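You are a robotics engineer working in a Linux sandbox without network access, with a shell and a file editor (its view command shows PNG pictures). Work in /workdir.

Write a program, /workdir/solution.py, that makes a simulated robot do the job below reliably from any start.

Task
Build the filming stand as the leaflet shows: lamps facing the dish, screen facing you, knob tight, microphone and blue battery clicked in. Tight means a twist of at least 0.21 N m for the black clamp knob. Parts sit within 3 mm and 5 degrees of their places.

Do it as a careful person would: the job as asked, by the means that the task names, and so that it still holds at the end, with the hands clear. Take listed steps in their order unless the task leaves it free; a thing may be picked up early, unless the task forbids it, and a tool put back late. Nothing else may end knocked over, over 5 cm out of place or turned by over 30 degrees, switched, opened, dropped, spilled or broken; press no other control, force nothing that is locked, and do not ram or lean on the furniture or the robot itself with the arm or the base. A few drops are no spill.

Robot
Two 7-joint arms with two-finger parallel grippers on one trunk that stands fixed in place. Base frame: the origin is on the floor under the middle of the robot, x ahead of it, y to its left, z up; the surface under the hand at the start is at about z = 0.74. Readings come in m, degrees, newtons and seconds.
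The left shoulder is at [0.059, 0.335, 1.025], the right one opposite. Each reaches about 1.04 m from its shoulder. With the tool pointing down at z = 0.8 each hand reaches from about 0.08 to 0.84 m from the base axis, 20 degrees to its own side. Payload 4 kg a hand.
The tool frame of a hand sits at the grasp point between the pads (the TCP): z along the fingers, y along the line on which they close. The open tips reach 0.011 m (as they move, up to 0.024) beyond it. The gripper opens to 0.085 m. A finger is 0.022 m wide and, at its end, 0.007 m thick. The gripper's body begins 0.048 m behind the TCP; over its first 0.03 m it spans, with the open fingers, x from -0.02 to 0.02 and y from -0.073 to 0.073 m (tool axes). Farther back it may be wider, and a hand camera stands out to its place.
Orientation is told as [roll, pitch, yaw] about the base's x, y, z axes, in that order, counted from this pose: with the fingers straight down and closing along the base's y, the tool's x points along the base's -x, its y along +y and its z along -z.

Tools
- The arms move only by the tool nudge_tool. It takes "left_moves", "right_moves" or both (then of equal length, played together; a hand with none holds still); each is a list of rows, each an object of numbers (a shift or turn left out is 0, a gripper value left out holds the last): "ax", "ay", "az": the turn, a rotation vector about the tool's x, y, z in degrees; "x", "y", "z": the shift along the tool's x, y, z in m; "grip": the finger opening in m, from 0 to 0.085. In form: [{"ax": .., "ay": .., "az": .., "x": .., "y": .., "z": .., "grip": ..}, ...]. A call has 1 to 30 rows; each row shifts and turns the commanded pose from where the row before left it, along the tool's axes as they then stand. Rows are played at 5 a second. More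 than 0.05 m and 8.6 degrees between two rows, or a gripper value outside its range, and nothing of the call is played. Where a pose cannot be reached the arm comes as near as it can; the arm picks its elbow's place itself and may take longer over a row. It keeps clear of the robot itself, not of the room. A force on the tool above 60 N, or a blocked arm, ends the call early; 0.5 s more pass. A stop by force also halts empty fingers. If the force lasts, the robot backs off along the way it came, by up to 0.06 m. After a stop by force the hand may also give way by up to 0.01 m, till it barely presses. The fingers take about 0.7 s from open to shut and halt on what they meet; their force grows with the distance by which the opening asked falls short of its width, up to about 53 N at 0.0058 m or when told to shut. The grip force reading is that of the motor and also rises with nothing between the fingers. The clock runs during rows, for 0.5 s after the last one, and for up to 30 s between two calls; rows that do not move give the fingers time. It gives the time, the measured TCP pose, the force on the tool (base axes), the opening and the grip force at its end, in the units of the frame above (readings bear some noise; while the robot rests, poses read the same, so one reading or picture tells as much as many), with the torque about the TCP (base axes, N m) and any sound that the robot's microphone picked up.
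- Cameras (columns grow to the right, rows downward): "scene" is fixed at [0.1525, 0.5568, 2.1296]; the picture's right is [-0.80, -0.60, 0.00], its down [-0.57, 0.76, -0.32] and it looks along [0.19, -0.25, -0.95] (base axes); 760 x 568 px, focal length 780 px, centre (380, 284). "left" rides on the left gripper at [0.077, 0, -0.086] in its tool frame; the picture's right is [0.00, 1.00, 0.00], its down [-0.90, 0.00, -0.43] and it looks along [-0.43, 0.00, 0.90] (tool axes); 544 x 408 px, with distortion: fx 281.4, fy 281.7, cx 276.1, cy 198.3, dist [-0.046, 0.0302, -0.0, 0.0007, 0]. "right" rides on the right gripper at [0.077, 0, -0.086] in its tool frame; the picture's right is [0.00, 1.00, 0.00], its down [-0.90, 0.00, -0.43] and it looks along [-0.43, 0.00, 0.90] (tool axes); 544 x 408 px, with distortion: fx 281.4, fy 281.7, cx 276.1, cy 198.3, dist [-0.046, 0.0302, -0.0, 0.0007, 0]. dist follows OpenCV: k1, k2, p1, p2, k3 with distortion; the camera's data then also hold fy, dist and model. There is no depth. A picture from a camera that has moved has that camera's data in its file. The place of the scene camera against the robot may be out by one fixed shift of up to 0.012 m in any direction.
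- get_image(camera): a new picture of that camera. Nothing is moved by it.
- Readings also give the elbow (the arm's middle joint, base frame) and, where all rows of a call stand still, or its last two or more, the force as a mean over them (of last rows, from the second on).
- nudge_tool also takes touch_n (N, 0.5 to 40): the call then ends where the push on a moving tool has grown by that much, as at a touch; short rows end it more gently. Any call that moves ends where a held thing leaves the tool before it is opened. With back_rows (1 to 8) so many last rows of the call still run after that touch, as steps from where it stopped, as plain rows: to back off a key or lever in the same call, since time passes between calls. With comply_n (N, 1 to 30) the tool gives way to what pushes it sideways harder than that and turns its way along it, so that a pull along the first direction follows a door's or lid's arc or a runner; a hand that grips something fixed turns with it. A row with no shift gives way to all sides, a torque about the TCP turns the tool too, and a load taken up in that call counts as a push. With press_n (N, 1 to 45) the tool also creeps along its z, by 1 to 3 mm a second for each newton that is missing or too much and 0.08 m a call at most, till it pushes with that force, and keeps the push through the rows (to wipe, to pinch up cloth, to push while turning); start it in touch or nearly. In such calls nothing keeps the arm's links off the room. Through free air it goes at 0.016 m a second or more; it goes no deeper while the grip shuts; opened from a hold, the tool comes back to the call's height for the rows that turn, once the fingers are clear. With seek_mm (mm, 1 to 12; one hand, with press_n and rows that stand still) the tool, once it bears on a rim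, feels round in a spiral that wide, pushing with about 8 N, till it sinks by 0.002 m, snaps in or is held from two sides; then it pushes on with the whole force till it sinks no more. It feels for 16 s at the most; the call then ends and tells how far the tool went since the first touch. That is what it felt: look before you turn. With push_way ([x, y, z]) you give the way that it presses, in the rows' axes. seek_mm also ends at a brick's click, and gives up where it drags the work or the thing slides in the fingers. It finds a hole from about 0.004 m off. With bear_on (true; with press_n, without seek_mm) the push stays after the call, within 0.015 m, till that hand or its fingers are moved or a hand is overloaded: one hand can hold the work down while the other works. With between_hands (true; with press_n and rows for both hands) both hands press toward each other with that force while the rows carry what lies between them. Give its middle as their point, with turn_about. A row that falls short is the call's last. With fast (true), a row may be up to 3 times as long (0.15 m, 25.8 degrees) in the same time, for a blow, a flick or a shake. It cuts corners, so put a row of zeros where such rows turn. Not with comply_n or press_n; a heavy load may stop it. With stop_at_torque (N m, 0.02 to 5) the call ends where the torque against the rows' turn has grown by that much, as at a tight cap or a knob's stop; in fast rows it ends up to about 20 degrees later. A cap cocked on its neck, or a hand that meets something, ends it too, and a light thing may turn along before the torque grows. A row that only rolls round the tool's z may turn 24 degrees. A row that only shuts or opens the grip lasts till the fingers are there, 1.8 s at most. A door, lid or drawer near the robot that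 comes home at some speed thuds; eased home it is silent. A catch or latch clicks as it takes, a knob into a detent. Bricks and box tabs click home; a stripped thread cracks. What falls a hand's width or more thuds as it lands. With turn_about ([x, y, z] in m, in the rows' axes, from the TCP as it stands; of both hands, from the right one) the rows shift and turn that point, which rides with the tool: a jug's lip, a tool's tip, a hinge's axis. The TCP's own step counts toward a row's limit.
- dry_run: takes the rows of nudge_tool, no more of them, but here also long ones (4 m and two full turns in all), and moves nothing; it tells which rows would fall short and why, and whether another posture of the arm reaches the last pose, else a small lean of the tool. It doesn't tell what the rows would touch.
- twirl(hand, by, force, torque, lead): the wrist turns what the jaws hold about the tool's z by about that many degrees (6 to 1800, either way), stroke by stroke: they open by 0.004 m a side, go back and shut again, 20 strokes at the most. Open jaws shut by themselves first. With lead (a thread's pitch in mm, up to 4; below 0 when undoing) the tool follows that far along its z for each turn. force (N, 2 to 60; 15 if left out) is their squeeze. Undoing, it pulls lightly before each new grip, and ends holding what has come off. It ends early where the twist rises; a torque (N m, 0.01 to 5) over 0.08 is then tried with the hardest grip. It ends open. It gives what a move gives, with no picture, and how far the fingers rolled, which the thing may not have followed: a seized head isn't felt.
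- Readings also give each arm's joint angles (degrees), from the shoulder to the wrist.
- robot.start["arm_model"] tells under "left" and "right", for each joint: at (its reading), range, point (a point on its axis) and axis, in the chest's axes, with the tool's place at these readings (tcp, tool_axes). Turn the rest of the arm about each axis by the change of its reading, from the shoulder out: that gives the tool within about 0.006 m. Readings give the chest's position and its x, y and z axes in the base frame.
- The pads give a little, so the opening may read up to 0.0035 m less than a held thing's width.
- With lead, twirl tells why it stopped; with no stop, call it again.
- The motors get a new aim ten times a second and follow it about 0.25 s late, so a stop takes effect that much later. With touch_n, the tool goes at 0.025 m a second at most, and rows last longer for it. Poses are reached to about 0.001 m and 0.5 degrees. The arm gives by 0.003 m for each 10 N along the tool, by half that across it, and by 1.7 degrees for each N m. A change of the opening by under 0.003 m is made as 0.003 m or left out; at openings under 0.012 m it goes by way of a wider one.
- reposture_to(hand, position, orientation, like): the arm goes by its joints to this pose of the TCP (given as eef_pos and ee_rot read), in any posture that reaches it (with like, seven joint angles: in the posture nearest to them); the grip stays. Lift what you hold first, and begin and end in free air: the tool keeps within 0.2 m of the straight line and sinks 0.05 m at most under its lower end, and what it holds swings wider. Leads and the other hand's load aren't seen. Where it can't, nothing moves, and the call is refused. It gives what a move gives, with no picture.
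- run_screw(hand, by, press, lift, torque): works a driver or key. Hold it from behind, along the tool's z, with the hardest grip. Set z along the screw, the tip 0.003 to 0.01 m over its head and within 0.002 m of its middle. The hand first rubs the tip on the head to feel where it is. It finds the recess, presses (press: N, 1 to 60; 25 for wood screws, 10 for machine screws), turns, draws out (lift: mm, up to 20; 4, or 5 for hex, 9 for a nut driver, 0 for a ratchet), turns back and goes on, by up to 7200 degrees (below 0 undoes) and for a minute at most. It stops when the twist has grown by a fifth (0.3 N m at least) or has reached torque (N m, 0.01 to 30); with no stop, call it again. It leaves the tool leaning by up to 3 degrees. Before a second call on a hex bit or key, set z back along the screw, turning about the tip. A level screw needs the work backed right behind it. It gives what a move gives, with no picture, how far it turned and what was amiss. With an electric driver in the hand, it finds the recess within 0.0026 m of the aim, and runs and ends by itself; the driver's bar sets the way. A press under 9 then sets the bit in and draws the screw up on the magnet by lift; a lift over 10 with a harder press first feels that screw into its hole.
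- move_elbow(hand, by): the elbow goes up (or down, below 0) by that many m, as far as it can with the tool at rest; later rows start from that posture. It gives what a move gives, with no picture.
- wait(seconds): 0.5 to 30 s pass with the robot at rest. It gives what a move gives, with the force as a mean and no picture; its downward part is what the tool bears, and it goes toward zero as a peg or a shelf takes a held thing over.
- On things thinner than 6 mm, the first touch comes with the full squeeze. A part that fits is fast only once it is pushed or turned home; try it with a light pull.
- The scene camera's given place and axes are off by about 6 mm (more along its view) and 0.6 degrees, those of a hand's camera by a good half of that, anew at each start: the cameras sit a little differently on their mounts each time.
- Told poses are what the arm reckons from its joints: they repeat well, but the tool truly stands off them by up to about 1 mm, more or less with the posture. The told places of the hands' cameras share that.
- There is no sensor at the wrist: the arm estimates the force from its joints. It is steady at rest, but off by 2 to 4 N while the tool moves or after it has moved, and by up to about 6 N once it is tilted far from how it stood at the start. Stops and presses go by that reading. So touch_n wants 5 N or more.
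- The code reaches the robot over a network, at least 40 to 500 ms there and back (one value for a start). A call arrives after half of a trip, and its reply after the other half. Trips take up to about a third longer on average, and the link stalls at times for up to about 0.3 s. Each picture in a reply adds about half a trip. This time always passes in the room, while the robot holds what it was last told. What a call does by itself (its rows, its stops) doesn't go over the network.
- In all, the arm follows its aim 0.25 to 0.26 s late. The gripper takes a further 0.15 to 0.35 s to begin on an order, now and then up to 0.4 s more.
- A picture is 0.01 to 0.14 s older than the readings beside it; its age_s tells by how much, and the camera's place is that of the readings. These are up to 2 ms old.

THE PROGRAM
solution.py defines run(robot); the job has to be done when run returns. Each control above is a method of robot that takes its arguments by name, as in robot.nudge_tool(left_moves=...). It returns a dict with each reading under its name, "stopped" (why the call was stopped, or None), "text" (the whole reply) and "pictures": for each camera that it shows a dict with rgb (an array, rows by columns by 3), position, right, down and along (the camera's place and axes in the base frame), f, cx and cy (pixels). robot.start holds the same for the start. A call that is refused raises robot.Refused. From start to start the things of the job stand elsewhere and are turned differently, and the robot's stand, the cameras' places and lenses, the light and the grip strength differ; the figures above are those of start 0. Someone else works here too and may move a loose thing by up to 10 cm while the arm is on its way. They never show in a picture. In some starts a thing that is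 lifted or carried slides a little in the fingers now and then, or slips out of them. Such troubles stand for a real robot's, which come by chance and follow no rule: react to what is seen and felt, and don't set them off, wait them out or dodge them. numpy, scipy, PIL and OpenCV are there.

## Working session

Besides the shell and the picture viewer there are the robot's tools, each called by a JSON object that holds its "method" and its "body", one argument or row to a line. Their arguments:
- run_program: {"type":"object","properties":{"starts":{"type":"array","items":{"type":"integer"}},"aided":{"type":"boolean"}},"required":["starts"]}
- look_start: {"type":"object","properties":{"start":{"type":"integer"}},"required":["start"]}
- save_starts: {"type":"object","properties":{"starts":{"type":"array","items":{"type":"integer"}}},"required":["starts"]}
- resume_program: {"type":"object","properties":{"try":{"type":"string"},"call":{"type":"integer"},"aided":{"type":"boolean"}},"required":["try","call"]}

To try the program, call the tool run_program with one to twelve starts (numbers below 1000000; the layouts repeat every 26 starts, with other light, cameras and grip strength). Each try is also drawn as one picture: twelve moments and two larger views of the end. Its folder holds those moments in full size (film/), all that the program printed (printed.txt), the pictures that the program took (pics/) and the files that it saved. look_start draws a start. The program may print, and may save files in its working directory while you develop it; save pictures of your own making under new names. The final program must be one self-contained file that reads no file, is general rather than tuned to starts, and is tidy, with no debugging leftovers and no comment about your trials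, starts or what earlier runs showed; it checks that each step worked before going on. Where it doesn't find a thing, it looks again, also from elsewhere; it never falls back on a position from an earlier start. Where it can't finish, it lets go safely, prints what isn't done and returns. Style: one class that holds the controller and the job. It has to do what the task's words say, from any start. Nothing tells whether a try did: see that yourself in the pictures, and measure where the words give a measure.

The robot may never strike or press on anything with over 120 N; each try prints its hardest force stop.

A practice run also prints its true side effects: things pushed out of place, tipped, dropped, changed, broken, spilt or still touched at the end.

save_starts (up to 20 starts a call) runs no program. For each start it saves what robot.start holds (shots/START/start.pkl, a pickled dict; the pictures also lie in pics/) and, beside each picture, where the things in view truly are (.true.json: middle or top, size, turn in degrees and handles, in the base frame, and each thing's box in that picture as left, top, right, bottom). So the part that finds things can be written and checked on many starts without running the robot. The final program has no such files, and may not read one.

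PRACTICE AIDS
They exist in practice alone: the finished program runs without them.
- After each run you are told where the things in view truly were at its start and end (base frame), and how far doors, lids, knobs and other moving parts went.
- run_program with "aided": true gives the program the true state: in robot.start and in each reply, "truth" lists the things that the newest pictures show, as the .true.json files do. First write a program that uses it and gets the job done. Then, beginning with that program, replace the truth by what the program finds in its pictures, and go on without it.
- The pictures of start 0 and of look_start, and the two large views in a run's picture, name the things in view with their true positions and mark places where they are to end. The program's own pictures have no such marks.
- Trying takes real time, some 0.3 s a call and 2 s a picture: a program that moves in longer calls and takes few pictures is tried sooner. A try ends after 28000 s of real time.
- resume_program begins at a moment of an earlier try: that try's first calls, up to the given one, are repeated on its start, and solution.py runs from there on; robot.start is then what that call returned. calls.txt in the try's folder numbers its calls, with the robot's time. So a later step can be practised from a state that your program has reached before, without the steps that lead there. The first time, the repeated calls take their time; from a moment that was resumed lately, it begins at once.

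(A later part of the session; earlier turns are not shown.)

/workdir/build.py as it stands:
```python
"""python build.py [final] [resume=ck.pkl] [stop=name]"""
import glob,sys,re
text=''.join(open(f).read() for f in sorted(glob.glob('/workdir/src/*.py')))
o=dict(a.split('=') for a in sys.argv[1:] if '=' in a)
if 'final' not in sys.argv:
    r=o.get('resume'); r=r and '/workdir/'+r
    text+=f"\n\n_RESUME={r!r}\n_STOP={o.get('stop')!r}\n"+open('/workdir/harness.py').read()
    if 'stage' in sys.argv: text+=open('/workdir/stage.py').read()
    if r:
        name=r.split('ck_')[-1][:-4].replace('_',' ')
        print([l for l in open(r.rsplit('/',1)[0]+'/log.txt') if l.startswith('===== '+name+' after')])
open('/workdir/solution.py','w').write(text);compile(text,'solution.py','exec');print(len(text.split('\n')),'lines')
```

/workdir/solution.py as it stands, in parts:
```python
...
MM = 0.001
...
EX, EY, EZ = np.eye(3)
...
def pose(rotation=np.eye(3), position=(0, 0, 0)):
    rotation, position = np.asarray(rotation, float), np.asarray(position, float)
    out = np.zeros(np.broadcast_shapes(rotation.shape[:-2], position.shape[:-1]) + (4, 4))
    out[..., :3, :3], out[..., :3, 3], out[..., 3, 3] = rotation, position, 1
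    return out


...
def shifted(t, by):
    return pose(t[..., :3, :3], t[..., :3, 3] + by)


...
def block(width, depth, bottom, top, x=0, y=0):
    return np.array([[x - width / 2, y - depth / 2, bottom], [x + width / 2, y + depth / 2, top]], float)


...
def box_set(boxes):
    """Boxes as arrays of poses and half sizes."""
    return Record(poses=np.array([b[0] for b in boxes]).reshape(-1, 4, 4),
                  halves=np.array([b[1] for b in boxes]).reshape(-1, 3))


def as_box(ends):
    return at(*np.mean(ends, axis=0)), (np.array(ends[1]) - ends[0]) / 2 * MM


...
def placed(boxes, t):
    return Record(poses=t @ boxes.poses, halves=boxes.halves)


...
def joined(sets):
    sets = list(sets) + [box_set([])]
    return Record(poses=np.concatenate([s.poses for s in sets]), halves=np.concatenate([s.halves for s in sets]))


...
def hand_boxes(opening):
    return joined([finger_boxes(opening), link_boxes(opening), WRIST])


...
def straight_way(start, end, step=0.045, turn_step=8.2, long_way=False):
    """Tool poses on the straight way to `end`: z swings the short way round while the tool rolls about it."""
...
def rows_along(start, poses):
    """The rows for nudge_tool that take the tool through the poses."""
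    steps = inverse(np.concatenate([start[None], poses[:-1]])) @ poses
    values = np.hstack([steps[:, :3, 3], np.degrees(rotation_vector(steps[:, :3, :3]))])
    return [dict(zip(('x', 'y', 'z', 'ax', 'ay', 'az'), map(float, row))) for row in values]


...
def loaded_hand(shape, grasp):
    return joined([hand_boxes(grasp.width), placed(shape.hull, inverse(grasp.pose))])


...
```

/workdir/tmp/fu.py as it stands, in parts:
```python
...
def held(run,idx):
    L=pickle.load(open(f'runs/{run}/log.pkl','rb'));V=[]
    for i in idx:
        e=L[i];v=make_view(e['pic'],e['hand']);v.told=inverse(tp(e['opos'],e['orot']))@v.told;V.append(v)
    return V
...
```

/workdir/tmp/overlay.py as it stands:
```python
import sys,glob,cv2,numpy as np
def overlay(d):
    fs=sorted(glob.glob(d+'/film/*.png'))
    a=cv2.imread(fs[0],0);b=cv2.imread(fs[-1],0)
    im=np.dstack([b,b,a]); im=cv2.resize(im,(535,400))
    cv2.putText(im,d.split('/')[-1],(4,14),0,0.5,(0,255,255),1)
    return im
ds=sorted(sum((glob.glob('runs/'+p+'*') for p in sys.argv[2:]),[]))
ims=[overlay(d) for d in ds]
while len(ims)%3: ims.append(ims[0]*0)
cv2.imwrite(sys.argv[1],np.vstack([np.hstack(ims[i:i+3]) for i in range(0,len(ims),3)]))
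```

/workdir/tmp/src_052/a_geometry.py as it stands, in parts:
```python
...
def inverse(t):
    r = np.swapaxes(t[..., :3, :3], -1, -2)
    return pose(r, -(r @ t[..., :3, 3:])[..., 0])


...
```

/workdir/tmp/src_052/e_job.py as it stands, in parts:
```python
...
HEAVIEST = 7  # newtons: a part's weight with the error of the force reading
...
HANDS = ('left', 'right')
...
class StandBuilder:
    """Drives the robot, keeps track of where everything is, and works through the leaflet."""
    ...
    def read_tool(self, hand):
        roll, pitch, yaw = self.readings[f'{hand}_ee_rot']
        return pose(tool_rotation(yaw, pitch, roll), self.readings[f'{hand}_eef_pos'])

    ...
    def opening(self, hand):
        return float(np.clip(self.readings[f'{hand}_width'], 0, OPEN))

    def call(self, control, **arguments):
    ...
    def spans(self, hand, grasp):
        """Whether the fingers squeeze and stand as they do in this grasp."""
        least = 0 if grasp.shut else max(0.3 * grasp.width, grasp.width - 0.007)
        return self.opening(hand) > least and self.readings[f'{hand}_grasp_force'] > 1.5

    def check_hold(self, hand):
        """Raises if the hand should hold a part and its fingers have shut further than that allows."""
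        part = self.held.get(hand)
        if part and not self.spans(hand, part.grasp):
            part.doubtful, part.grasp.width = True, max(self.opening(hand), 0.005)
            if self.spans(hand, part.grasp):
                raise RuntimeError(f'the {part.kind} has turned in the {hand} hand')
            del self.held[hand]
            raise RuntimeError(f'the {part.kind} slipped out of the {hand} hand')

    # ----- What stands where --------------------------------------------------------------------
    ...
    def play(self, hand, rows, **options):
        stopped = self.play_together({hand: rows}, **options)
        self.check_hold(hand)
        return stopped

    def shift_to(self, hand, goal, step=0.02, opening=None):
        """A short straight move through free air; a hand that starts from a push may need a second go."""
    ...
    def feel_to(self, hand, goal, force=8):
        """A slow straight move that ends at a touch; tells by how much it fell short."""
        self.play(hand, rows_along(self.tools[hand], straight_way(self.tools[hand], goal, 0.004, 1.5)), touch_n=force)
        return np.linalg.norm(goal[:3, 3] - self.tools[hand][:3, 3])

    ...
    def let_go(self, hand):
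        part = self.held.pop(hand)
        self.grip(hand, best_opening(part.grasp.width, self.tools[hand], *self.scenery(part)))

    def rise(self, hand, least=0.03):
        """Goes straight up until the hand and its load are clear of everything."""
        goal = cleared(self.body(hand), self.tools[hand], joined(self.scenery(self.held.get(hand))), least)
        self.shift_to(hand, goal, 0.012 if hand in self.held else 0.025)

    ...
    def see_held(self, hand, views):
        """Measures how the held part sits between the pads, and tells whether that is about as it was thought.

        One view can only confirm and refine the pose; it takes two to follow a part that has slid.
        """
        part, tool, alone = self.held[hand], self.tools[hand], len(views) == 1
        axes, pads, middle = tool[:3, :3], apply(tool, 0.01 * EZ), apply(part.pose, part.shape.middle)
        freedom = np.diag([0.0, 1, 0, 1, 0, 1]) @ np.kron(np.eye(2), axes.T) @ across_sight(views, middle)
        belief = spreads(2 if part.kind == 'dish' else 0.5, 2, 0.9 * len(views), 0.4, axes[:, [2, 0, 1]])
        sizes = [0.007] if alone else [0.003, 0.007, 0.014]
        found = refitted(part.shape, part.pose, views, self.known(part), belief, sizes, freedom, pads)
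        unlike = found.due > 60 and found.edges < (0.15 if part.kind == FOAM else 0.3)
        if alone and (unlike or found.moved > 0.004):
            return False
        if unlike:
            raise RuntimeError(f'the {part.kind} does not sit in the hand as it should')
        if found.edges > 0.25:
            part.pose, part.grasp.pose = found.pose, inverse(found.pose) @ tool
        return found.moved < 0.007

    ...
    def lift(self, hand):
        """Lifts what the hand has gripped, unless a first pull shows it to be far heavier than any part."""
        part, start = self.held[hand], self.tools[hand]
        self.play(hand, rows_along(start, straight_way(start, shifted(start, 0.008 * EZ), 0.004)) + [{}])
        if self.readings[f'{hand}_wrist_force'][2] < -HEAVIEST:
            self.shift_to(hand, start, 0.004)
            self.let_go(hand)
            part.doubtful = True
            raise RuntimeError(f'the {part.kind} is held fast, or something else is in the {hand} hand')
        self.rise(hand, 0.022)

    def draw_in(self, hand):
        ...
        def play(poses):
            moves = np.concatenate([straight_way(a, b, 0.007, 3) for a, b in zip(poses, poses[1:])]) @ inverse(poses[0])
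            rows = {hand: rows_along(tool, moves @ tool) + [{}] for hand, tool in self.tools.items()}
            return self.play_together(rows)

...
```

```bash
cd /workdir && python - <<'E'
p='src/e_job.py'; s=open(p).read()
def rep(a,b):
    global s
    assert s.count(a)==1,(s.count(a),a); s=s.replace(a,b)
rep("""        if part and not self.spans(hand, part.grasp):
            part.doubtful,""","""        if part and not self.spans(hand, part.grasp):
            self.call('wait', seconds=1)  # the fingers may still be shutting
            part.doubtful,""")
rep("""        part = self.held.get(hand)
        return loaded_hand(part.shape, part.grasp) if part else hand_boxes(self.opening(hand))
""","""        part = self.held.get(hand)
        body = loaded_hand(part.shape, part.grasp) if part else hand_boxes(self.opening(hand))
        if part and part.doubtful:  # then it may hang straight down from the fingertips
            length = np.linalg.norm(part.shape.corners - part.grasp.pose[:3, 3], axis=1).max() / MM + 40
            plumb = box_set([as_box(block(20, 20, -length, 0))])
            body = joined([body, placed(plumb, pose(self.tools[hand][:3, :3].T))])
        return body
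""")
rep("""        if unlike:
            raise RuntimeError(f'the {part.kind} does not sit""","""        if unlike:
            part.doubtful = True
            raise RuntimeError(f'the {part.kind} does not sit""")
rep('''        """Lifts what the hand has gripped, unless a first pull shows it to be far heavier than any part."""
        part, start = self.held[hand], self.tools[hand]
        self.play(hand, rows_along(start, straight_way(start, shifted(start, 0.008 * EZ), 0.004)) + [{}])
        if self.readings[f'{hand}_wrist_force'][2] < -HEAVIEST:
            self.shift_to(hand, start, 0.004)
            self.let_go(hand)
            part.doubtful = True
            raise RuntimeError(f'the {part.kind} is held fast, or something else is in the {hand} hand')
        self.rise(hand, 0.022)
''','''        """Lifts what the hand has gripped, but leaves it there if it shifts in the fingers or is far too heavy."""
        part, start = self.held[hand], self.tools[hand]
        try:
            self.play(hand, rows_along(start, straight_way(start, shifted(start, 0.008 * EZ), 0.004)) + [{}])
            if self.readings[f'{hand}_wrist_force'][2] >= -HEAVIEST:
                return self.rise(hand, 0.022)
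        except RuntimeError:
            if hand in self.held and part.doubtful:  # its foot may still be in its holder
                self.feel_to(hand, start, 6)
                self.let_go(hand)
            raise
        self.shift_to(hand, start, 0.004)
        self.let_go(hand)
        part.doubtful = True
        raise RuntimeError(f'the {part.kind} is held fast, or something else is in the {hand} hand')
''')
open(p,'w').write(s)
E
cp stage.py tmp/stage_search.py
cat > stage.py <<'E'


# ===== practice only: once per kind, pretends over the seat that the grip has changed, to exercise the put-down =====
_over_seat = StandBuilder.over_seat; _STAGED = set()
def _over_seat2(self, hand, step, goal, least):
    out = _over_seat(self, hand, step, goal, least)
    if least < 0.005 and step.kind in ('monitor', 'head', 'column', 'boom', 'microphone', 'camera') and step.kind not in _STAGED:
        _STAGED.add(step.kind); self.held[hand].doubtful = True
        raise RuntimeError('STAGED doubt')
    return out
StandBuilder.over_seat = _over_seat2
E
python build.py stage; grep -n "^def block" -A3 solution.py; grep -n "^def placed" -A3 solution.py; grep -n "^def as_box" -A3 solution.py
```

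```text
3124 lines
138:def block(width, depth, bottom, top, x=0, y=0):
139-    return np.array([[x - width / 2, y - depth / 2, bottom], [x + width / 2, y + depth / 2, top]], float)
140-
141-
336:def placed(boxes, t):
337-    return Record(poses=t @ boxes.poses, halves=boxes.halves)
338-
339-
266:def as_box(ends):
267-    return at(*np.mean(ends, axis=0)), (np.array(ends[1]) - ends[0]) / 2 * MM
268-
269-
```

```bash
cd /workdir && diff tmp/src_052/e_job.py src/e_job.py; tail -12 solution.py | cut -c1-140
```

```text
117a118
>             self.call('wait', seconds=1)  # the fingers may still be shutting
153c154,159
<         return loaded_hand(part.shape, part.grasp) if part else hand_boxes(self.opening(hand))
---
>         body = loaded_hand(part.shape, part.grasp) if part else hand_boxes(self.opening(hand))
>         if part and part.doubtful:  # then it may hang straight down from the fingertips
>             length = np.linalg.norm(part.shape.corners - part.grasp.pose[:3, 3], axis=1).max() / MM + 40
>             plumb = box_set([as_box(block(20, 20, -length, 0))])
>             body = joined([body, placed(plumb, pose(self.tools[hand][:3, :3].T))])
>         return body
484a491
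>             part.doubtful = True
728c735
<         """Lifts what the hand has gripped, unless a first pull shows it to be far heavier than any part."""
---
>         """Lifts what the hand has gripped, but leaves it there if it shifts in the fingers or is far too heavy."""
730,736c737,749
<         self.play(hand, rows_along(start, straight_way(start, shifted(start, 0.008 * EZ), 0.004)) + [{}])
<         if self.readings[f'{hand}_wrist_force'][2] < -HEAVIEST:
<             self.shift_to(hand, start, 0.004)
<             self.let_go(hand)
<             part.doubtful = True
<             raise RuntimeError(f'the {part.kind} is held fast, or something else is in the {hand} hand')
<         self.rise(hand, 0.022)
---
>         try:
>             self.play(hand, rows_along(start, straight_way(start, shifted(start, 0.008 * EZ), 0.004)) + [{}])
>             if self.readings[f'{hand}_wrist_force'][2] >= -HEAVIEST:
>                 return self.rise(hand, 0.022)
>         except RuntimeError:
>             if hand in self.held and part.doubtful:  # its foot may still be in its holder
>                 self.feel_to(hand, start, 6)
>                 self.let_go(hand)
>             raise
>         self.shift_to(hand, start, 0.004)
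>         self.let_go(hand)
>         part.doubtful = True
>         raise RuntimeError(f'the {part.kind} is held fast, or something else is in the {hand} hand')
    _print(f'troubles={len(_TROUBLES)} calls={b.robot.n} t={b.robot.clock:.0f} real={time.time()-_T0:.0f} cpu={time.process_time():.0f}')


# ===== practice only: once per kind, pretends over the seat that the grip has changed, to exercise the put-down =====
_over_seat = StandBuilder.over_seat; _STAGED = set()
def _over_seat2(self, hand, step, goal, least):
    out = _over_seat(self, hand, step, goal, least)
    if least < 0.005 and step.kind in ('monitor', 'head', 'column', 'boom', 'microphone', 'camera') and step.kind not in _STAGED:
        _STAGED.add(step.kind); self.held[hand].doubtful = True
        raise RuntimeError('STAGED doubt')
    return out
StandBuilder.over_seat = _over_seat2
```

{"method": "run_program", "body": {
  "starts": [220,212,208]
}}

```text
start 220: the program ran to its end; ended at 1624 s after 739 calls; force stops 0; side effects: none; picture: runs/055_start220/film.png
truly, at the start (base frame, m): camera stand base middle [0.55, 0.031, 0.772], turned -88.0 degrees; small tasting dish middle [0.373, 0.168, 0.759], turned 24.0 degrees; white reflector card middle [0.568, 0.415, 0.79], turned -90.0 degrees; blue monitor middle [0.568, 0.26, 0.807], turned -90.0 degrees; white power bank middle [0.473, 0.221, 0.792], turned 86.0 degrees; square column middle [0.648, 0.445, 0.843], turned -90.0 degrees; red boom middle [0.492, 0.359, 0.766], turned -7.0 degrees; small black camera middle [0.492, -0.284, 0.773], turned 124.0 degrees; orange windshield middle [0.575, -0.482, 0.756], turned 16.0 degrees; lamp stalk middle [0.648, 0.36, 0.795], turned -90.0 degrees; grey lamp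 head middle [0.725, -0.389, 0.758], turned -74.0 degrees; yellow lamp battery middle [0.588, -0.2, 0.77], turned 104.0 degrees; lamp diffuser middle [0.643, -0.18, 0.781], turned -90.0 degrees; lamp stalk middle [0.648, 0.3, 0.795], turned -90.0 degrees; grey lamp head middle [0.355, -0.099, 0.765], turned -116.0 degrees; yellow lamp battery middle [0.397, -0.227, 0.77], turned -38.0 degrees
truly, at the end (base frame, m): camera stand base middle [0.55, 0.031, 0.772], turned -88.0 degrees; small tasting dish middle [0.52, 0.031, 0.768], turned -45.0 degrees; white reflector card middle [0.576, 0.032, 0.795], turned -88.0 degrees; blue monitor middle [0.619, 0.112, 0.812], turned -88.0 degrees; white power bank middle [0.625, -0.044, 0.797], turned 92.0 degrees; square column middle [0.619, 0.034, 0.848], turned -88.0 degrees; red boom middle [0.586, 0.032, 0.917], turned -88.0 degrees; small black camera middle [0.519, 0.029, 0.929], turned -88.0 degrees; orange windshield middle [0.665, 0.035, 0.973], turned 106.0 degrees; grey lamp head middle [0.524, -0.067, 0.85], turned -178.0 degrees; yellow lamp battery middle [0.517, 0.132, 0.873], turned -178.0 degrees; lamp diffuser middle [0.518, 0.114, 0.86], turned -178.0 degrees; grey lamp head middle [0.517, 0.127, 0.85], turned 2.0 degrees; yellow lamp battery middle [0.524, -0.072, 0.873], turned -179.0 degrees; lamp diffuser middle [0.523, -0.054, 0.86], turned -178.0 degrees; black clamp knob middle [0.619, 0.033, 0.943], turned 54.0 degrees
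monitor: STAGED doubt
left lamp: STAGED doubt
column: STAGED doubt
boom: STAGED doubt
microphone: STAGED doubt
camera: STAGED doubt
The filming stand is built.
troubles=7 calls=739 t=1624 real=1558 cpu=137

start 212: the program ran to its end; ended at 1978 s after 881 calls; force stops 0; side effects: none; picture: runs/055_start212/film.png
truly, at the start (base frame, m): camera stand base middle [0.472, 0.0, 0.772], turned 2.0 degrees; small tasting dish middle [0.509, 0.181, 0.763], turned -3.0 degrees; white reflector card middle [0.568, 0.365, 0.79], turned -90.0 degrees; blue monitor middle [0.568, 0.21, 0.807], turned -90.0 degrees; white power bank middle [0.648, 0.175, 0.792], turned -90.0 degrees; square column middle [0.648, 0.395, 0.843], turned -90.0 degrees; red boom middle [0.667, 0.486, 0.756], turned -88.0 degrees; small black camera middle [0.613, -0.485, 0.773], turned -93.0 degrees; orange windshield middle [0.434, -0.378, 0.768], turned 104.0 degrees; lamp stalk middle [0.648, 0.31, 0.795], turned -90.0 degrees; grey lamp head middle [0.404, -0.221, 0.775], turned 32.0 degrees; yellow lamp battery middle [0.683, -0.34, 0.77], turned -163.0 degrees; lamp diffuser middle [0.639, -0.245, 0.781], turned -93.0 degrees; lamp stalk middle [0.648, 0.25, 0.795], turned -90.0 degrees; grey lamp head middle [0.451, -0.518, 0.77], turned -11.0 degrees; yellow lamp battery middle [0.407, -0.292, 0.77], turned 119.0 degrees
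truly, at the end (base frame, m): camera stand base middle [0.522, -0.018, 0.772], turned -90.0 degrees; small tasting dish middle [0.492, -0.019, 0.768], turned 7.0 degrees; white reflector card middle [0.548, -0.019, 0.795], turned -90.0 degrees; blue monitor middle [0.593, 0.06, 0.812], turned -90.0 degrees; white power bank middle [0.594, -0.096, 0.797], turned 90.0 degrees; square column middle [0.591, -0.018, 0.848], turned 0.0 degrees; red boom middle [0.558, -0.019, 0.917], turned -90.0 degrees; small black camera middle [0.49, -0.02, 0.929], turned -90.0 degrees; orange windshield middle [0.637, -0.019, 0.973], turned 60.0 degrees; grey lamp head middle [0.493, -0.115, 0.85], turned -179.0 degrees; yellow lamp battery middle [0.491, 0.083, 0.873], turned 0.0 degrees; lamp diffuser middle [0.492, -0.102, 0.86], turned -179.0 degrees; grey lamp head middle [0.491, 0.078, 0.85], turned 0.0 degrees; yellow lamp battery middle [0.493, -0.12, 0.873], turned -179.0 degrees; lamp diffuser middle [0.491, 0.066, 0.86], turned -180.0 degrees; black clamp knob middle [0.59, -0.019, 0.943], turned -103.0 degrees
base: the base is not as it was
monitor: STAGED doubt
left lamp: STAGED doubt
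right lamp: the head does not go into its seat
column: STAGED doubt
camera: STAGED doubt
The filming stand is built.
troubles=9 calls=881 t=1978 real=1953 cpu=145

start 208: the program ran to its end; ended at 1794 s after 895 calls; force stops 0; side effects: none; picture: runs/055_start208/film.png
truly, at the start (base frame, m): camera stand base middle [0.539, 0.179, 0.772], turned -85.0 degrees; small tasting dish middle [0.326, 0.38, 0.763], turned 42.0 degrees; white reflector card middle [0.518, 0.565, 0.79], turned -90.0 degrees; blue monitor middle [0.518, 0.41, 0.807], turned -90.0 degrees; white power bank middle [0.468, 0.447, 0.792], turned -9.0 degrees; square column middle [0.598, 0.595, 0.843], turned -90.0 degrees; red boom middle [0.45, 0.584, 0.766], turned -11.0 degrees; small black camera middle [0.302, -0.002, 0.766], turned -9.0 degrees; orange windshield middle [0.494, -0.28, 0.768], turned -95.0 degrees; lamp stalk middle [0.598, 0.51, 0.795], turned -90.0 degrees; grey lamp head middle [0.561, -0.084, 0.775], turned -90.0 degrees; yellow lamp battery middle [0.567, -0.165, 0.77], turned -153.0 degrees; lamp diffuser middle [0.603, -0.034, 0.781], turned -91.0 degrees; lamp stalk middle [0.598, 0.45, 0.795], turned -90.0 degrees; grey lamp head middle [0.419, -0.046, 0.775], turned -97.0 degrees; yellow lamp battery middle [0.455, -0.187, 0.77], turned -116.0 degrees
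truly, at the end (base frame, m): camera stand base middle [0.539, 0.179, 0.772], turned -85.0 degrees; small tasting dish middle [0.509, 0.176, 0.768], turned -95.0 degrees; white reflector card middle [0.563, 0.181, 0.795], turned -85.0 degrees; blue monitor middle [0.603, 0.263, 0.812], turned -85.0 degrees; white power bank middle [0.618, 0.108, 0.797], turned -84.0 degrees; square column middle [0.608, 0.185, 0.848], turned 95.0 degrees; red boom middle [0.575, 0.182, 0.917], turned -85.0 degrees; small black camera middle [0.508, 0.176, 0.929], turned 95.0 degrees; orange windshield middle [0.654, 0.19, 0.973], turned -54.0 degrees; grey lamp head middle [0.5, 0.273, 0.85], turned 5.0 degrees; yellow lamp battery middle [0.519, 0.075, 0.873], turned 4.0 degrees; lamp diffuser middle [0.501, 0.261, 0.86], turned -175.0 degrees; lamp stalk middle [0.519, 0.077, 0.8], turned -85.0 degrees; grey lamp head middle [0.518, 0.08, 0.85], turned -175.0 degrees; yellow lamp battery middle [0.5, 0.278, 0.873], turned -175.0 degrees; lamp diffuser middle [0.517, 0.093, 0.86], turned -175.0 degrees
monitor: STAGED doubt
monitor: the monitor slipped out of the left hand
monitor: the monitor slipped out of the left hand
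left lamp: STAGED doubt
column: STAGED doubt
the windshield slipped out of the right hand
The filming stand is built.
troubles=12 calls=895 t=1794 real=1714 cpu=156
```

```bash
cd /workdir && python build.py final && grep "!!" runs/055_*/log.txt; for s in 220 208; do grep -A12 "STAGED doubt" runs/055_start$s/log.txt | grep -v "^ *> free" | sed 's/ q=\[[^]]*\]//' | cut -c1-170 | head -75; done; python tmp/overlay.py tmp/ov_055.png 055_
```

```text
2996 lines
runs/055_start208/log.txt:!! monitor: STAGED doubt
runs/055_start208/log.txt:!! monitor: the monitor slipped out of the left hand
runs/055_start208/log.txt:!! monitor: the monitor slipped out of the left hand
runs/055_start208/log.txt:!! left lamp: STAGED doubt
runs/055_start208/log.txt:!! column: STAGED doubt
runs/055_start208/log.txt:!! boom: the boom slipped out of the left hand
runs/055_start208/log.txt:!! boom: STAGED doubt
runs/055_start208/log.txt:!! microphone: STAGED doubt
runs/055_start208/log.txt:!! camera: STAGED doubt
runs/055_start208/log.txt:!! windshield: the right hand did not arrive: stopped in row 10 (right hand): the held thing left the tool; the commanded pose is now the measured one
runs/055_start208/log.txt:!! the windshield slipped out of the right hand
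runs/055_start208/log.txt:!! The filming stand is built.
runs/055_start212/log.txt:!! base: the base is not as it was
runs/055_start212/log.txt:!! monitor: STAGED doubt
runs/055_start212/log.txt:!! left lamp: STAGED doubt
runs/055_start212/log.txt:!! right lamp: the head does not go into its seat
runs/055_start212/log.txt:!! column: STAGED doubt
runs/055_start212/log.txt:!! boom: STAGED doubt
runs/055_start212/log.txt:!! microphone: STAGED doubt
runs/055_start212/log.txt:!! camera: STAGED doubt
runs/055_start212/log.txt:!! The filming stand is built.
runs/055_start220/log.txt:!! monitor: STAGED doubt
runs/055_start220/log.txt:!! left lamp: STAGED doubt
runs/055_start220/log.txt:!! column: STAGED doubt
runs/055_start220/log.txt:!! boom: STAGED doubt
runs/055_start220/log.txt:!! microphone: STAGED doubt
runs/055_start220/log.txt:!! camera: STAGED doubt
runs/055_start220/log.txt:!! The filming stand is built.
!! monitor: STAGED doubt
 #119 t=221 nudge l n=6  p=[617.8 113.6 944.5] r=[ 0. -0. 92.] F=[ 0.5 -0.4 -0.8] w=8.6 g=43  
 > put_down left [442.5 430.  750.2][ -0.   -0.  -87.6]
  #120 t=226 nudge l n=17  p=[443.5 431.7 918.2] r=[ 0. -0. 92.] F=[-0.9 -0.3 -1.2] w=8.6 g=43  
  #121 t=230 nudge l n=22 {'touch_n': 6} p=[443.5 430.8 857.8] r=[ 0. -0. 92.] F=[-0.4 -0.2  0.5] w=8.6 g=42 STOP stopped in row 18 (left hand): the force on the tool cha
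  #122 t=232 nudge l n=2  p=[444.3 429.9 857.7] r=[ 0. -0. 92.] F=[-0.4 -0.1  1.4] w=31.3 g=0  
  #123 t=233 nudge l n=4  p=[443.8 430.1 908.5] r=[ 0. -0. 92.] F=[-0.4 -2.  -0.9] w=31.3 g=0  
#124 t=235 nudge l n=5 {'fast': True} p=[ 410.3  558.4 1069.7] r=[ 0. -0. 90.] F=[-0.5 -1.2 -0.3] w=31.3 g=0  
> find_again monitor@[443.9 429.9 749.2][  0.1  -0.1 -87.8]
 #125 t=237 nudge l n=2  p=[ 410.4  558.3 1069.6] r=[ 0. -0. 90.] F=[-0.5 -1.2 -0.4] w=85.3 g=0  
 #126 t=238 nudge l n=5 {'fast': True} p=[486.4 558.1 931.2] r=[12. 35. 90.] F=[-0.3 -0.9 -0.8] w=85.3 g=0  
--
!! left lamp: STAGED doubt
 #237 t=439 nudge l n=7  p=[517.7 126.4 954.6] r=[  0.  -0. -88.] F=[-1.3 -0.2 -0.2] w=56.2 g=43  
 > put_down left [ 473.3 -189.4  749.6][   0.    -0.  -147.8]
  #238 t=445 nudge l n=27  p=[ 474.5 -189.9  859.3] r=[  0.  -0. 123.] F=[-1.2 -0.3 -0.8] w=56.2 g=43  
  #239 t=450 nudge l n=24 {'touch_n': 6} p=[ 474.5 -190.   788.3] r=[  0.  -0. 122.] F=[0.4 0.2 0.6] w=56.2 g=42 STOP stopped in row 21 (left hand): the force on the tool
  #240 t=452 nudge l n=2  p=[ 474.6 -190.   788.3] r=[  0.  -0. 122.] F=[0.7 0.1 0.5] w=78.5 g=0  
  #241 t=453 nudge l n=4  p=[ 473.7 -190.6  838.5] r=[  0.  -0. 122.] F=[-0.6  0.3 -0.4] w=78.5 g=0  
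#242 t=458 nudge l n=16 {'fast': True} p=[ 410.6  558.9 1072.6] r=[-0.  0. 90.] F=[-1.4 -0.3 -0.4] w=78.5 g=0  
> find_again head@[ 474.5 -190.3  749.2][   0.2   -0.  -147.9]
 #243 t=461 nudge r n=9 {'fast': True} p=[ 405.9 -103.4  932.8] r=[  25.  -25. -105.] F=[ 0.   0.1 -0.7] w=85.3 g=0  
 #245 t=462 nudge r n=3 {'fast': True} p=[ 386.9 -123.1  934.2] r=[ 25. -25. -90.] F=[1.  0.8 0.7] w=85.3 g=0  
--
!! column: STAGED doubt
 #420 t=792 nudge l n=6  p=[ 619.8   34.6 1028. ] r=[-0. -0. 92.] F=[-0.3 -0.8 -2. ] w=20.2 g=44  
 > put_down left [532.6 340.1 750. ][-0.  -0.  92.2]
  #421 t=796 nudge l n=18  p=[533.3 339.8 972.9] r=[-0.  0. 92.] F=[-1.3  0.  -2.3] w=20.2 g=42  
  #422 t=800 nudge l n=22 {'touch_n': 6} p=[533.4 339.6 911.8] r=[ 0. -0. 92.] F=[-1.2 -0.4 -1.7] w=20.2 g=43 STOP stopped in row 18 (left hand): the force on the tool ch
  #423 t=802 nudge l n=2  p=[533.4 339.7 911.8] r=[ 0.  0. 92.] F=[-0.9 -0.6 -2.3] w=42.1 g=0  
  #424 t=803 nudge l n=4  p=[533.1 339.  962.1] r=[-0.  0. 92.] F=[ 0.  -1.  -0.3] w=42.1 g=0  
#425 t=806 nudge l n=8 {'fast': True} p=[ 409.7  559.7 1069.6] r=[ 0.  0. 90.] F=[-0.7 -1.   0.8] w=42.1 g=0  
> find_again column@[533.1 340.3 748.8][ 0.1 -0.  92.1]
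 #426 t=808 nudge l n=2  p=[ 409.7  559.7 1069.5] r=[ 0.  0. 90.] F=[-0.7 -1.   0.8] w=85.3 g=0  
 #427 t=809 nudge l n=5 {'fast': True} p=[542.1 475.3 948.9] r=[ 12.  35. 104.] F=[ 0.9 -1.5  0. ] w=85.3 g=0  
--
!! boom: STAGED doubt
 #479 t=916 nudge l n=4  p=[ 581.2   32.4 1000.8] r=[ 1. -0.  2.] F=[ 0.3 -0.8 -2.2] w=22.0 g=43  
 > put_down left [472.7 309.7 749.9][-0.   0.   2.6]
  #480 t=921 nudge l n=21  p=[473.4 302.5 913.1] r=[ 0. -0. 92.] F=[ 0.5 -0.3 -1.8] w=22.0 g=43  
  #481 t=928 nudge l n=30 {'touch_n': 6} p=[473.2 303.4 796.2] r=[-0. -0. 92.] F=[ 0.1 -1.2 -1.2] w=22.0 g=43  
  #482 t=930 nudge l n=8 {'touch_n': 6} p=[473.7 303.6 790.1] r=[-0. -0. 92.] F=[-0.5 -1.3 -1.3] w=22.0 g=43 STOP stopped in row 4 (left hand): the force on the tool chan
  #483 t=931 nudge l n=2  p=[473.6 303.7 790.1] r=[-0. -0. 92.] F=[ 0.1 -2.   1.1] w=44.3 g=0  
  #484 t=933 nudge l n=4  p=[473.3 303.1 840. ] r=[-0. -0. 92.] F=[-0.7 -0.8 -0.4] w=44.3 g=0  
#485 t=935 nudge l n=7 {'fast': True} p=[ 410.3  557.9 1070.9] r=[ 0. -0. 90.] F=[ 0.4 -2.  -1.8] w=44.3 g=0  
> find_again boom@[473.4 310.2 750. ][-0.2 -0.1  2.8]
 #486 t=937 nudge l n=2  p=[ 410.4  557.9 1070.8] r=[ 0. -0. 90.] F=[ 0.4 -2.  -1.8] w=85.3 g=0  
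--
!! microphone: STAGED doubt
 #565 t=1277 nudge r n=8  p=[ 648.3   40.1 1061.3] r=[ -0. -45. -13.] F=[-0.3  1.2 -0.5] w=18.0 g=43  
 > put_down right [472.7 280.  749.9][   0.    -0.  -163.1]
  #566 t=1281 nudge r n=16  p=[454.7 273.7 855.5] r=[ -0. -45.  17.] F=[ 0.2  0.8 -2.1] w=18.0 g=43  
  #567 t=1285 nudge r n=21 {'touch_n': 6} p=[454.6 275.4 797.5] r=[ -0. -46.  17.] F=[-0.2  2.4 -0.5] w=18.0 g=43 STOP stopped in row 17 (right hand): the force on the to
  #568 t=1287 nudge r n=2  p=[454.6 275.4 797.5] r=[ -0. -46.  17.] F=[ 0.   2.3 -1.2] w=40.3 g=0  
  #569 t=1288 nudge r n=4  p=[454.6 275.2 847.7] r=[ -0. -45.  17.] F=[-1.1  1.9 -1.9] w=40.3 g=0  
#570 t=1292 nudge r n=18 {'fast': True} p=[ 413.3 -501.  1070.6] r=[  0.  -0. -90.] F=[-0.1  0.2 -0.4] w=40.3 g=0  
> find_again microphone@[473.4 280.9 749.8][   0.1    0.2 -163.3]
 #571 t=1294 nudge l n=6 {'fast': True} p=[516.7 409.3 917.1] r=[12. 35. 90.] F=[ 0.9 -2.8 -0.4] w=85.3 g=0  
 #573 t=1297 nudge l n=5 {'fast': True} p=[398.3 392.9 917.5] r=[-12.  35. 105.] F=[-0.4 -3.  -0.2] w=85.3 g=0  
--
!! camera: STAGED doubt
 #624 t=1390 nudge r n=7  p=[ 518.8   29.7 1048.9] r=[ -0.  -1. -88.] F=[-1.5  0.3 -0.4] w=40.0 g=42  
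 > put_down right [ 473.3 -219.4  749.7][  0.   -0.  -88.1]
  #625 t=1396 nudge r n=30  p=[ 473.9 -218.3  865.6] r=[-1. -0. 92.] F=[-0.2  0.2 -1.4] w=40.0 g=43  
  #626 t=1401 nudge r n=22 {'touch_n': 6} p=[ 472.5 -218.6  806.3] r=[-0. -1. 92.] F=[-0.1 -0.6 -0.9] w=40.0 g=42 STOP stopped in row 18 (right hand): the force on the to
  #627 t=1402 nudge r n=2  p=[ 473.4 -217.7  806.4] r=[-0. -1. 92.] F=[ 0.  -0.6 -1. ] w=61.9 g=0  
  #628 t=1404 nudge r n=4  p=[ 472.6 -217.8  856.3] r=[-0. -1. 92.] F=[-0.9  0.2 -0.7] w=61.9 g=0  
#629 t=1408 nudge r n=13 {'fast': True} p=[ 409.5 -499.7 1071.1] r=[  0.  -0. -90.] F=[-1.2  1.7 -0.6] w=61.9 g=0  
#630 t=1411 move_ r n=0 {'by': 0.3} p=[ 409.6 -499.2 1071.2] r=[  0.  -0. -90.] F=[-0.2  1.6 -0.4] w=61.9 g=0  right hand out of reach, approached as far as the arm can: 
> find_again camera@[ 472.5 -219.2  749.8][ -0.    0.2 -88.1]
 #631 t=1413 nudge r n=2  p=[ 409.5 -499.3 1071.2] r=[  0.  -0. -90.] F=[-0.3  1.6 -0.3] w=85.3 g=0  
!! monitor: STAGED doubt
 #118 t=209 nudge l n=6  p=[602.9 264.8 945.2] r=[ 0.  0. 95.] F=[-0.1  3.2 -0.2] w=8.8 g=52  
 > put_down left [392.6 430.5 749.9][ -0.    0.  -84.7]
  #119 t=212 nudge l n=14  p=[392.2 431.1 918.4] r=[ 0.  0. 95.] F=[-0.1  0.4 -1.3] w=8.8 g=52  
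  #120 t=217 nudge l n=22 {'touch_n': 6} p=[392.2 430.5 857.9] r=[ 0.  0. 95.] F=[0.1 2.2 2.9] w=8.8 g=52 STOP stopped in row 18 (left hand): the force on the tool change
  #121 t=218 nudge l n=2  p=[392.2 430.5 857.9] r=[ 0.  0. 95.] F=[0.5 2.1 2.2] w=31.2 g=0  
  #122 t=220 nudge l n=4  p=[392.3 430.1 907.8] r=[ 0.  0. 95.] F=[ 0.3  1.8 -1.4] w=30.8 g=0  
#123 t=222 nudge l n=7 {'fast': True} p=[ 409.5  706.  1069.9] r=[ 0.  0. 90.] F=[-1.2  0.4 -0.2] w=30.8 g=0  
> find_again monitor@[392.4 429.6 749. ][  0.    0.1 -84.7]
 #124 t=224 nudge l n=2  p=[ 409.4  707.  1070.4] r=[ 0.  0. 90.] F=[-1.2  1.3  0.1] w=85.3 g=0  
 #125 t=225 nudge l n=5 {'fast': True} p=[437.1 556.9 930.6] r=[12. 35. 90.] F=[-1.5  0.7  3.9] w=85.3 g=0  
--
!! left lamp: STAGED doubt
 #288 t=494 nudge l n=7  p=[500.8 273.1 955.1] r=[  0.  -1. -85.] F=[-0.7  0.5 -0.7] w=56.0 g=51  
 > put_down left [422.6 430.5 749.9][ -0.   0. -25.]
  #289 t=497 nudge l n=11  p=[422.3 429.4 859.3] r=[   0.   -1. -115.] F=[ 0.   1.7 -1.3] w=56.0 g=51  
  #290 t=502 nudge l n=24 {'touch_n': 6} p=[422.9 430.1 788.6] r=[   0.   -1. -115.] F=[-0.1  2.8  0.3] w=56.0 g=51 STOP stopped in row 20 (left hand): the force on the t
  #291 t=503 nudge l n=2  p=[423.  430.1 788.7] r=[   0.   -1. -115.] F=[ 0.3  2.7 -0.3] w=78.4 g=0  
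  #292 t=505 nudge l n=4  p=[422.6 430.2 838.7] r=[   0.   -1. -115.] F=[ 0.6  1.8 -0.8] w=78.4 g=0  
#293 t=508 nudge l n=12 {'fast': True} p=[ 411.5  705.2 1070.4] r=[ 0.  0. 90.] F=[ 0.9  1.2 -0.6] w=78.4 g=0  
#294 t=511 move_ l n=0 {'by': 0.3} p=[ 411.5  704.9 1070.5] r=[ 0.  0. 90.] F=[-0.9  1.4 -0.8] w=78.4 g=0  left hand out of reach, approached as far as the arm can: row 1
> find_again head@[422.9 430.6 749.4][ -0.    0.1 -24.8]
 #295 t=512 nudge l n=2  p=[ 411.4  705.  1070.6] r=[ 0.  0. 90.] F=[-1.1  1.6 -0.9] w=85.3 g=0  
--
!! column: STAGED doubt
 #465 t=806 nudge l n=6  p=[ 608.7  185.7 1023. ] r=[ 0. -0. 95.] F=[-0.8 -1.2 -0.5] w=20.0 g=52  
 > put_down left [422.6 430.5 749.9][   0.    -0.  -114.6]
  #466 t=813 nudge l n=29  p=[423.3 431.1 970.8] r=[   0.   -0. -115.] F=[ 0.6  1.7 -1.5] w=20.0 g=52  
  #467 t=817 nudge l n=22 {'touch_n': 6} p=[423.  431.3 911.5] r=[   0.   -0. -115.] F=[-0.5  1.5 -0.2] w=20.0 g=52 STOP stopped in row 18 (left hand): the force on the t
  #468 t=818 nudge l n=2  p=[423.  431.3 911.5] r=[   0.   -0. -115.] F=[-0.2  1.6 -0.6] w=42.0 g=0  
  #469 t=820 nudge l n=4  p=[423.6 431.3 962. ] r=[   0.   -0. -115.] F=[-1.9  0.3  1.2] w=42.0 g=0  
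#470 t=824 nudge l n=14 {'fast': True} p=[ 408.9  705.  1070.8] r=[-0. -0. 90.] F=[-0.5  3.6  1. ] w=42.0 g=0  
#471 t=826 move_ l n=0 {'by': 0.3} p=[ 408.9  704.8 1071. ] r=[-0. -0. 90.] F=[ 0.7 -0.3  0. ] w=42.0 g=0  left hand out of reach, approached as far as the arm can: row 1
> find_again column@[422.4 429.7 749.8][   0.1   -0.2 -114.6]
 #472 t=828 nudge l n=2  p=[ 408.9  704.8 1071. ] r=[-0. -0. 90.] F=[ 0.5 -0.4  0.1] w=85.3 g=0  
--
!! boom: STAGED doubt
 #547 t=962 nudge l n=11  p=[ 581.1  183.1 1090. ] r=[   0.   -0. -174.] F=[-0.7  0.8 -2.9] w=22.0 g=52  
 > put_down left [422.6 430.8 749.9][   0.     0.  -174.3]
  #548 t=966 nudge l n=18  p=[422.4 427.9 915. ] r=[ 0.  0. 96.] F=[-2.3  0.9 -1.1] w=22.0 g=52  
  #549 t=973 nudge l n=30 {'touch_n': 6} p=[422.4 428.  794.4] r=[ 0.  0. 96.] F=[-1.4  0.7 -0.6] w=22.0 g=52  
  #550 t=974 nudge l n=8 {'touch_n': 6} p=[422.8 427.8 788.8] r=[ 0.  0. 96.] F=[-1.5 -0.6 -0.8] w=22.0 g=52 STOP stopped in row 4 (left hand): the force on the tool chan
  #551 t=976 nudge l n=2  p=[423.  427.6 788.8] r=[ 0.  0. 96.] F=[ 2.7  1.6 -0.5] w=44.0 g=0  
  #552 t=977 nudge l n=4  p=[422.3 427.3 839.3] r=[ 0.  0. 96.] F=[0.1 1.2 0.3] w=44.0 g=0  
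#553 t=980 nudge l n=8 {'fast': True} p=[ 409.8  706.2 1069.1] r=[ 0.  0. 90.] F=[-0.8 -0.3 -0.7] w=44.0 g=0  
> find_base_again
 #554 t=981 nudge l n=2  p=[ 409.8  706.  1069.1] r=[ 0.  0. 90.] F=[-0.8 -0.2 -0.8] w=84.8 g=0  
--
!! microphone: STAGED doubt
 #648 t=1331 nudge l n=6  p=[ 653.7  190.5 1055.9] r=[ -0.  -1. -85.] F=[ 0.3  2.4 -0.4] w=18.0 g=51  
 > put_down left [422.6 430.5 749.9][  -0.    -0.  -175.2]
  #649 t=1335 nudge l n=19  p=[423.7 430.3 876.4] r=[  -0.   -0. -175.] F=[0.1 1.5 1.1] w=18.0 g=52  
  #650 t=1340 nudge l n=22 {'touch_n': 6} p=[424.  430.5 816.9] r=[  -0.   -0. -175.] F=[ 0.8  0.6 -0.9] w=18.0 g=52 STOP stopped in row 18 (left hand): the force on the 
  #651 t=1341 nudge l n=2  p=[424.1 430.4 817. ] r=[   0.   -0. -175.] F=[ 3.1  1.  -2. ] w=40.4 g=0  
  #652 t=1343 nudge l n=4  p=[424.3 429.9 866.7] r=[   0.   -0. -175.] F=[-0.5  2.3 -0.9] w=40.4 g=0  
#653 t=1346 nudge l n=8 {'fast': True} p=[ 409.4  706.2 1069.7] r=[-0.  0. 90.] F=[ 0.1 -1.  -0.6] w=40.4 g=0  
#654 t=1348 move_ l n=0 {'by': 0.3} p=[ 409.6  705.7 1070.3] r=[-0.  0. 90.] F=[ 0.4  0.2 -0.5] w=40.4 g=0  left hand out of reach, approached as far as the arm can: row 
> find_again microphone@[424.2 430.8 749.5][  -0.2    0.1 -175.2]
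 #655 t=1350 nudge l n=2  p=[ 409.5  705.8 1070.1] r=[-0.  0. 90.] F=[ 0.5  0.2 -0.5] w=85.3 g=0  
--
!! camera: STAGED doubt
 #709 t=1442 nudge r n=8  p=[ 510.9  154.9 1058.8] r=[  0. -16.  95.] F=[1.3 1.9 0.3] w=40.0 g=50  
 > put_down right [431.4 -64.6 749.8][  0.   -0.  -84.8]
  #710 t=1449 nudge r n=30  p=[428.7 -43.8 878.1] r=[  0. -16. -85.] F=[1.8 3.2 0.2] w=40.0 g=50  
  #711 t=1450 nudge r n=1  p=[428.6 -43.7 878.4] r=[  0. -16. -85.] F=[1.8 3.2 0.1] w=40.0 g=51  
  #712 t=1454 nudge r n=24 {'touch_n': 6} p=[428.9 -43.6 808. ] r=[  0. -16. -85.] F=[1.3 2.2 2. ] w=40.0 g=51 STOP stopped in row 20 (right hand): the force on the tool 
  #713 t=1456 nudge r n=2  p=[428.9 -43.4 808. ] r=[  0. -16. -85.] F=[2.1 2.  1.7] w=62.0 g=0  
  #714 t=1458 nudge r n=4  p=[428.6 -43.7 858.1] r=[  0. -16. -85.] F=[ 1.2  3.3 -0.3] w=62.0 g=0  
#715 t=1460 nudge r n=8 {'fast': True} p=[ 410.9 -354.9 1069.4] r=[ -0.   0. -90.] F=[1.9 2.6 0.5] w=62.0 g=0  
> find_again camera@[430.8 -64.  749.7][ -0.1   0.3 -84.9]
 #716 t=1461 nudge r n=2  p=[ 410.9 -354.7 1069.4] r=[ -0.   0. -90.] F=[1.8 2.5 0.5] w=85.3 g=0  
```

View /workdir/tmp/ov_055.png

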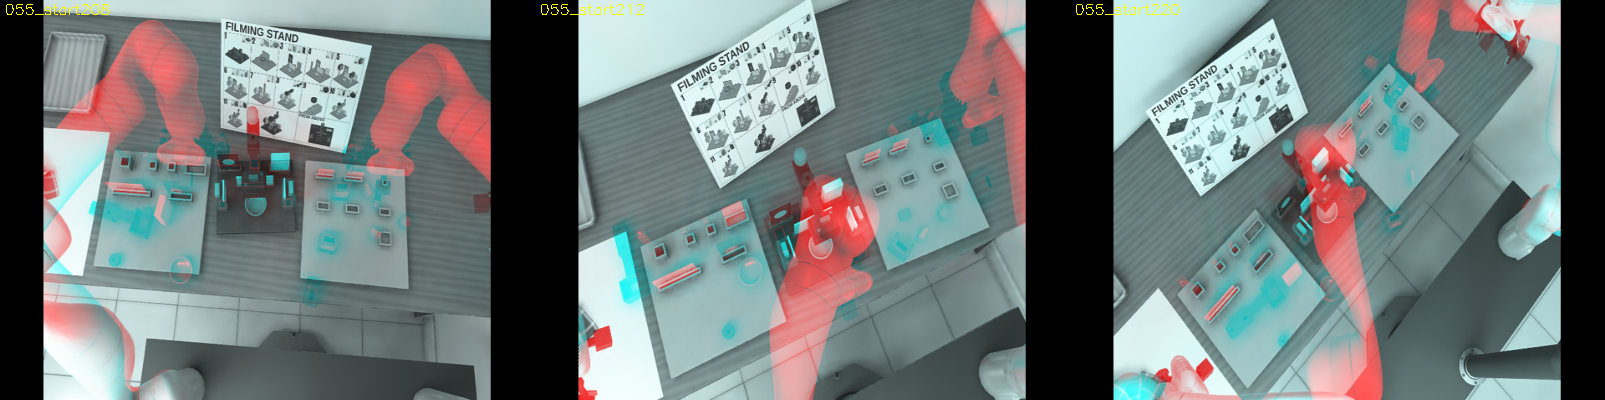

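```bash
cd /workdir && cp stage.py tmp/stage_doubt.py && cat > stage.py <<'E'


# ===== practice only: joins the column's lift at the moment of the slip =====
_take, _play = StandBuilder.take, StandBuilder.play
def _play2(self, hand, rows, **k):
    StandBuilder.play = _play
    self.check_hold(hand)
def _take2(self, part, plan):
    StandBuilder.take, StandBuilder.play = _take, _play2
    self.readings.update(self.robot.r.start)
    self.tools = {h: self.read_tool(h) for h in HANDS}
    self.tools['left'] = shifted(self.tools['left'], -0.04 * EZ)
    part.grasp = Record(**{**vars(plan.grasp), 'pose': inverse(part.pose) @ self.tools['left']})
    self.held['left'] = part
    return 'left'
StandBuilder.take = _take2
E
python build.py stage resume=runs/055_start220/ck_column.pkl stop=knob
```

```text
['===== column after call 400 t=751 real=692\n']
3129 lines
```

{"method": "resume_program", "body": {
  "try": "052_start220",
  "call": 354
}}

```text
start 220: the program ran to its end; ended at 2625 s after 944 calls; force stops 0; side effects: none; picture: runs/056_start220/film.png
truly, at the start (base frame, m): camera stand base middle [0.55, 0.031, 0.772], turned -88.0 degrees; small tasting dish middle [0.373, 0.168, 0.759], turned 24.0 degrees; white reflector card middle [0.568, 0.415, 0.79], turned -90.0 degrees; blue monitor middle [0.568, 0.26, 0.807], turned -90.0 degrees; white power bank middle [0.473, 0.221, 0.792], turned 86.0 degrees; square column middle [0.648, 0.445, 0.843], turned -90.0 degrees; red boom middle [0.492, 0.359, 0.766], turned -7.0 degrees; small black camera middle [0.492, -0.284, 0.773], turned 124.0 degrees; orange windshield middle [0.575, -0.482, 0.756], turned 16.0 degrees; lamp stalk middle [0.648, 0.36, 0.795], turned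 -90.0 degrees; grey lamp head middle [0.725, -0.389, 0.758], turned -74.0 degrees; yellow lamp battery middle [0.588, -0.2, 0.77], turned 104.0 degrees; lamp diffuser middle [0.643, -0.18, 0.781], turned -90.0 degrees; lamp stalk middle [0.648, 0.3, 0.795], turned -90.0 degrees; grey lamp head middle [0.355, -0.099, 0.765], turned -116.0 degrees; yellow lamp battery middle [0.397, -0.227, 0.77], turned -38.0 degrees
truly, at the end (base frame, m): camera stand base middle [0.55, 0.031, 0.772], turned -88.0 degrees; small tasting dish middle [0.52, 0.031, 0.768], turned -45.0 degrees; white reflector card middle [0.576, 0.033, 0.795], turned -88.0 degrees; blue monitor middle [0.619, 0.112, 0.812], turned -88.0 degrees; white power bank middle [0.625, -0.044, 0.797], turned 92.0 degrees; square column middle [0.648, 0.445, 0.843], turned -86.0 degrees; red boom middle [0.492, 0.359, 0.766], turned -7.0 degrees; small black camera middle [0.492, -0.284, 0.773], turned 124.0 degrees; orange windshield middle [0.575, -0.482, 0.756], turned 16.0 degrees; lamp stalk middle [0.516, 0.13, 0.8], turned -88.0 degrees; grey lamp head middle [0.524, -0.067, 0.85], turned -178.0 degrees; yellow lamp battery middle [0.517, 0.132, 0.873], turned -177.0 degrees; lamp diffuser middle [0.524, -0.055, 0.86], turned -178.0 degrees; grey lamp head middle [0.517, 0.127, 0.85], turned 3.0 degrees; yellow lamp battery middle [0.524, -0.072, 0.873], turned -178.0 degrees; lamp diffuser middle [0.517, 0.114, 0.86], turned -177.0 degrees
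column: the column has turned in the left hand
column: the column is nowhere to be seen
column: the column is nowhere to be seen
column: the column is nowhere to be seen
column: the column is nowhere to be seen
column: the column is nowhere to be seen
Not done: column, boom, knob, microphone, camera, windshield, blue battery
troubles=10 calls=1344 t=2625 real=2107 cpu=898
```

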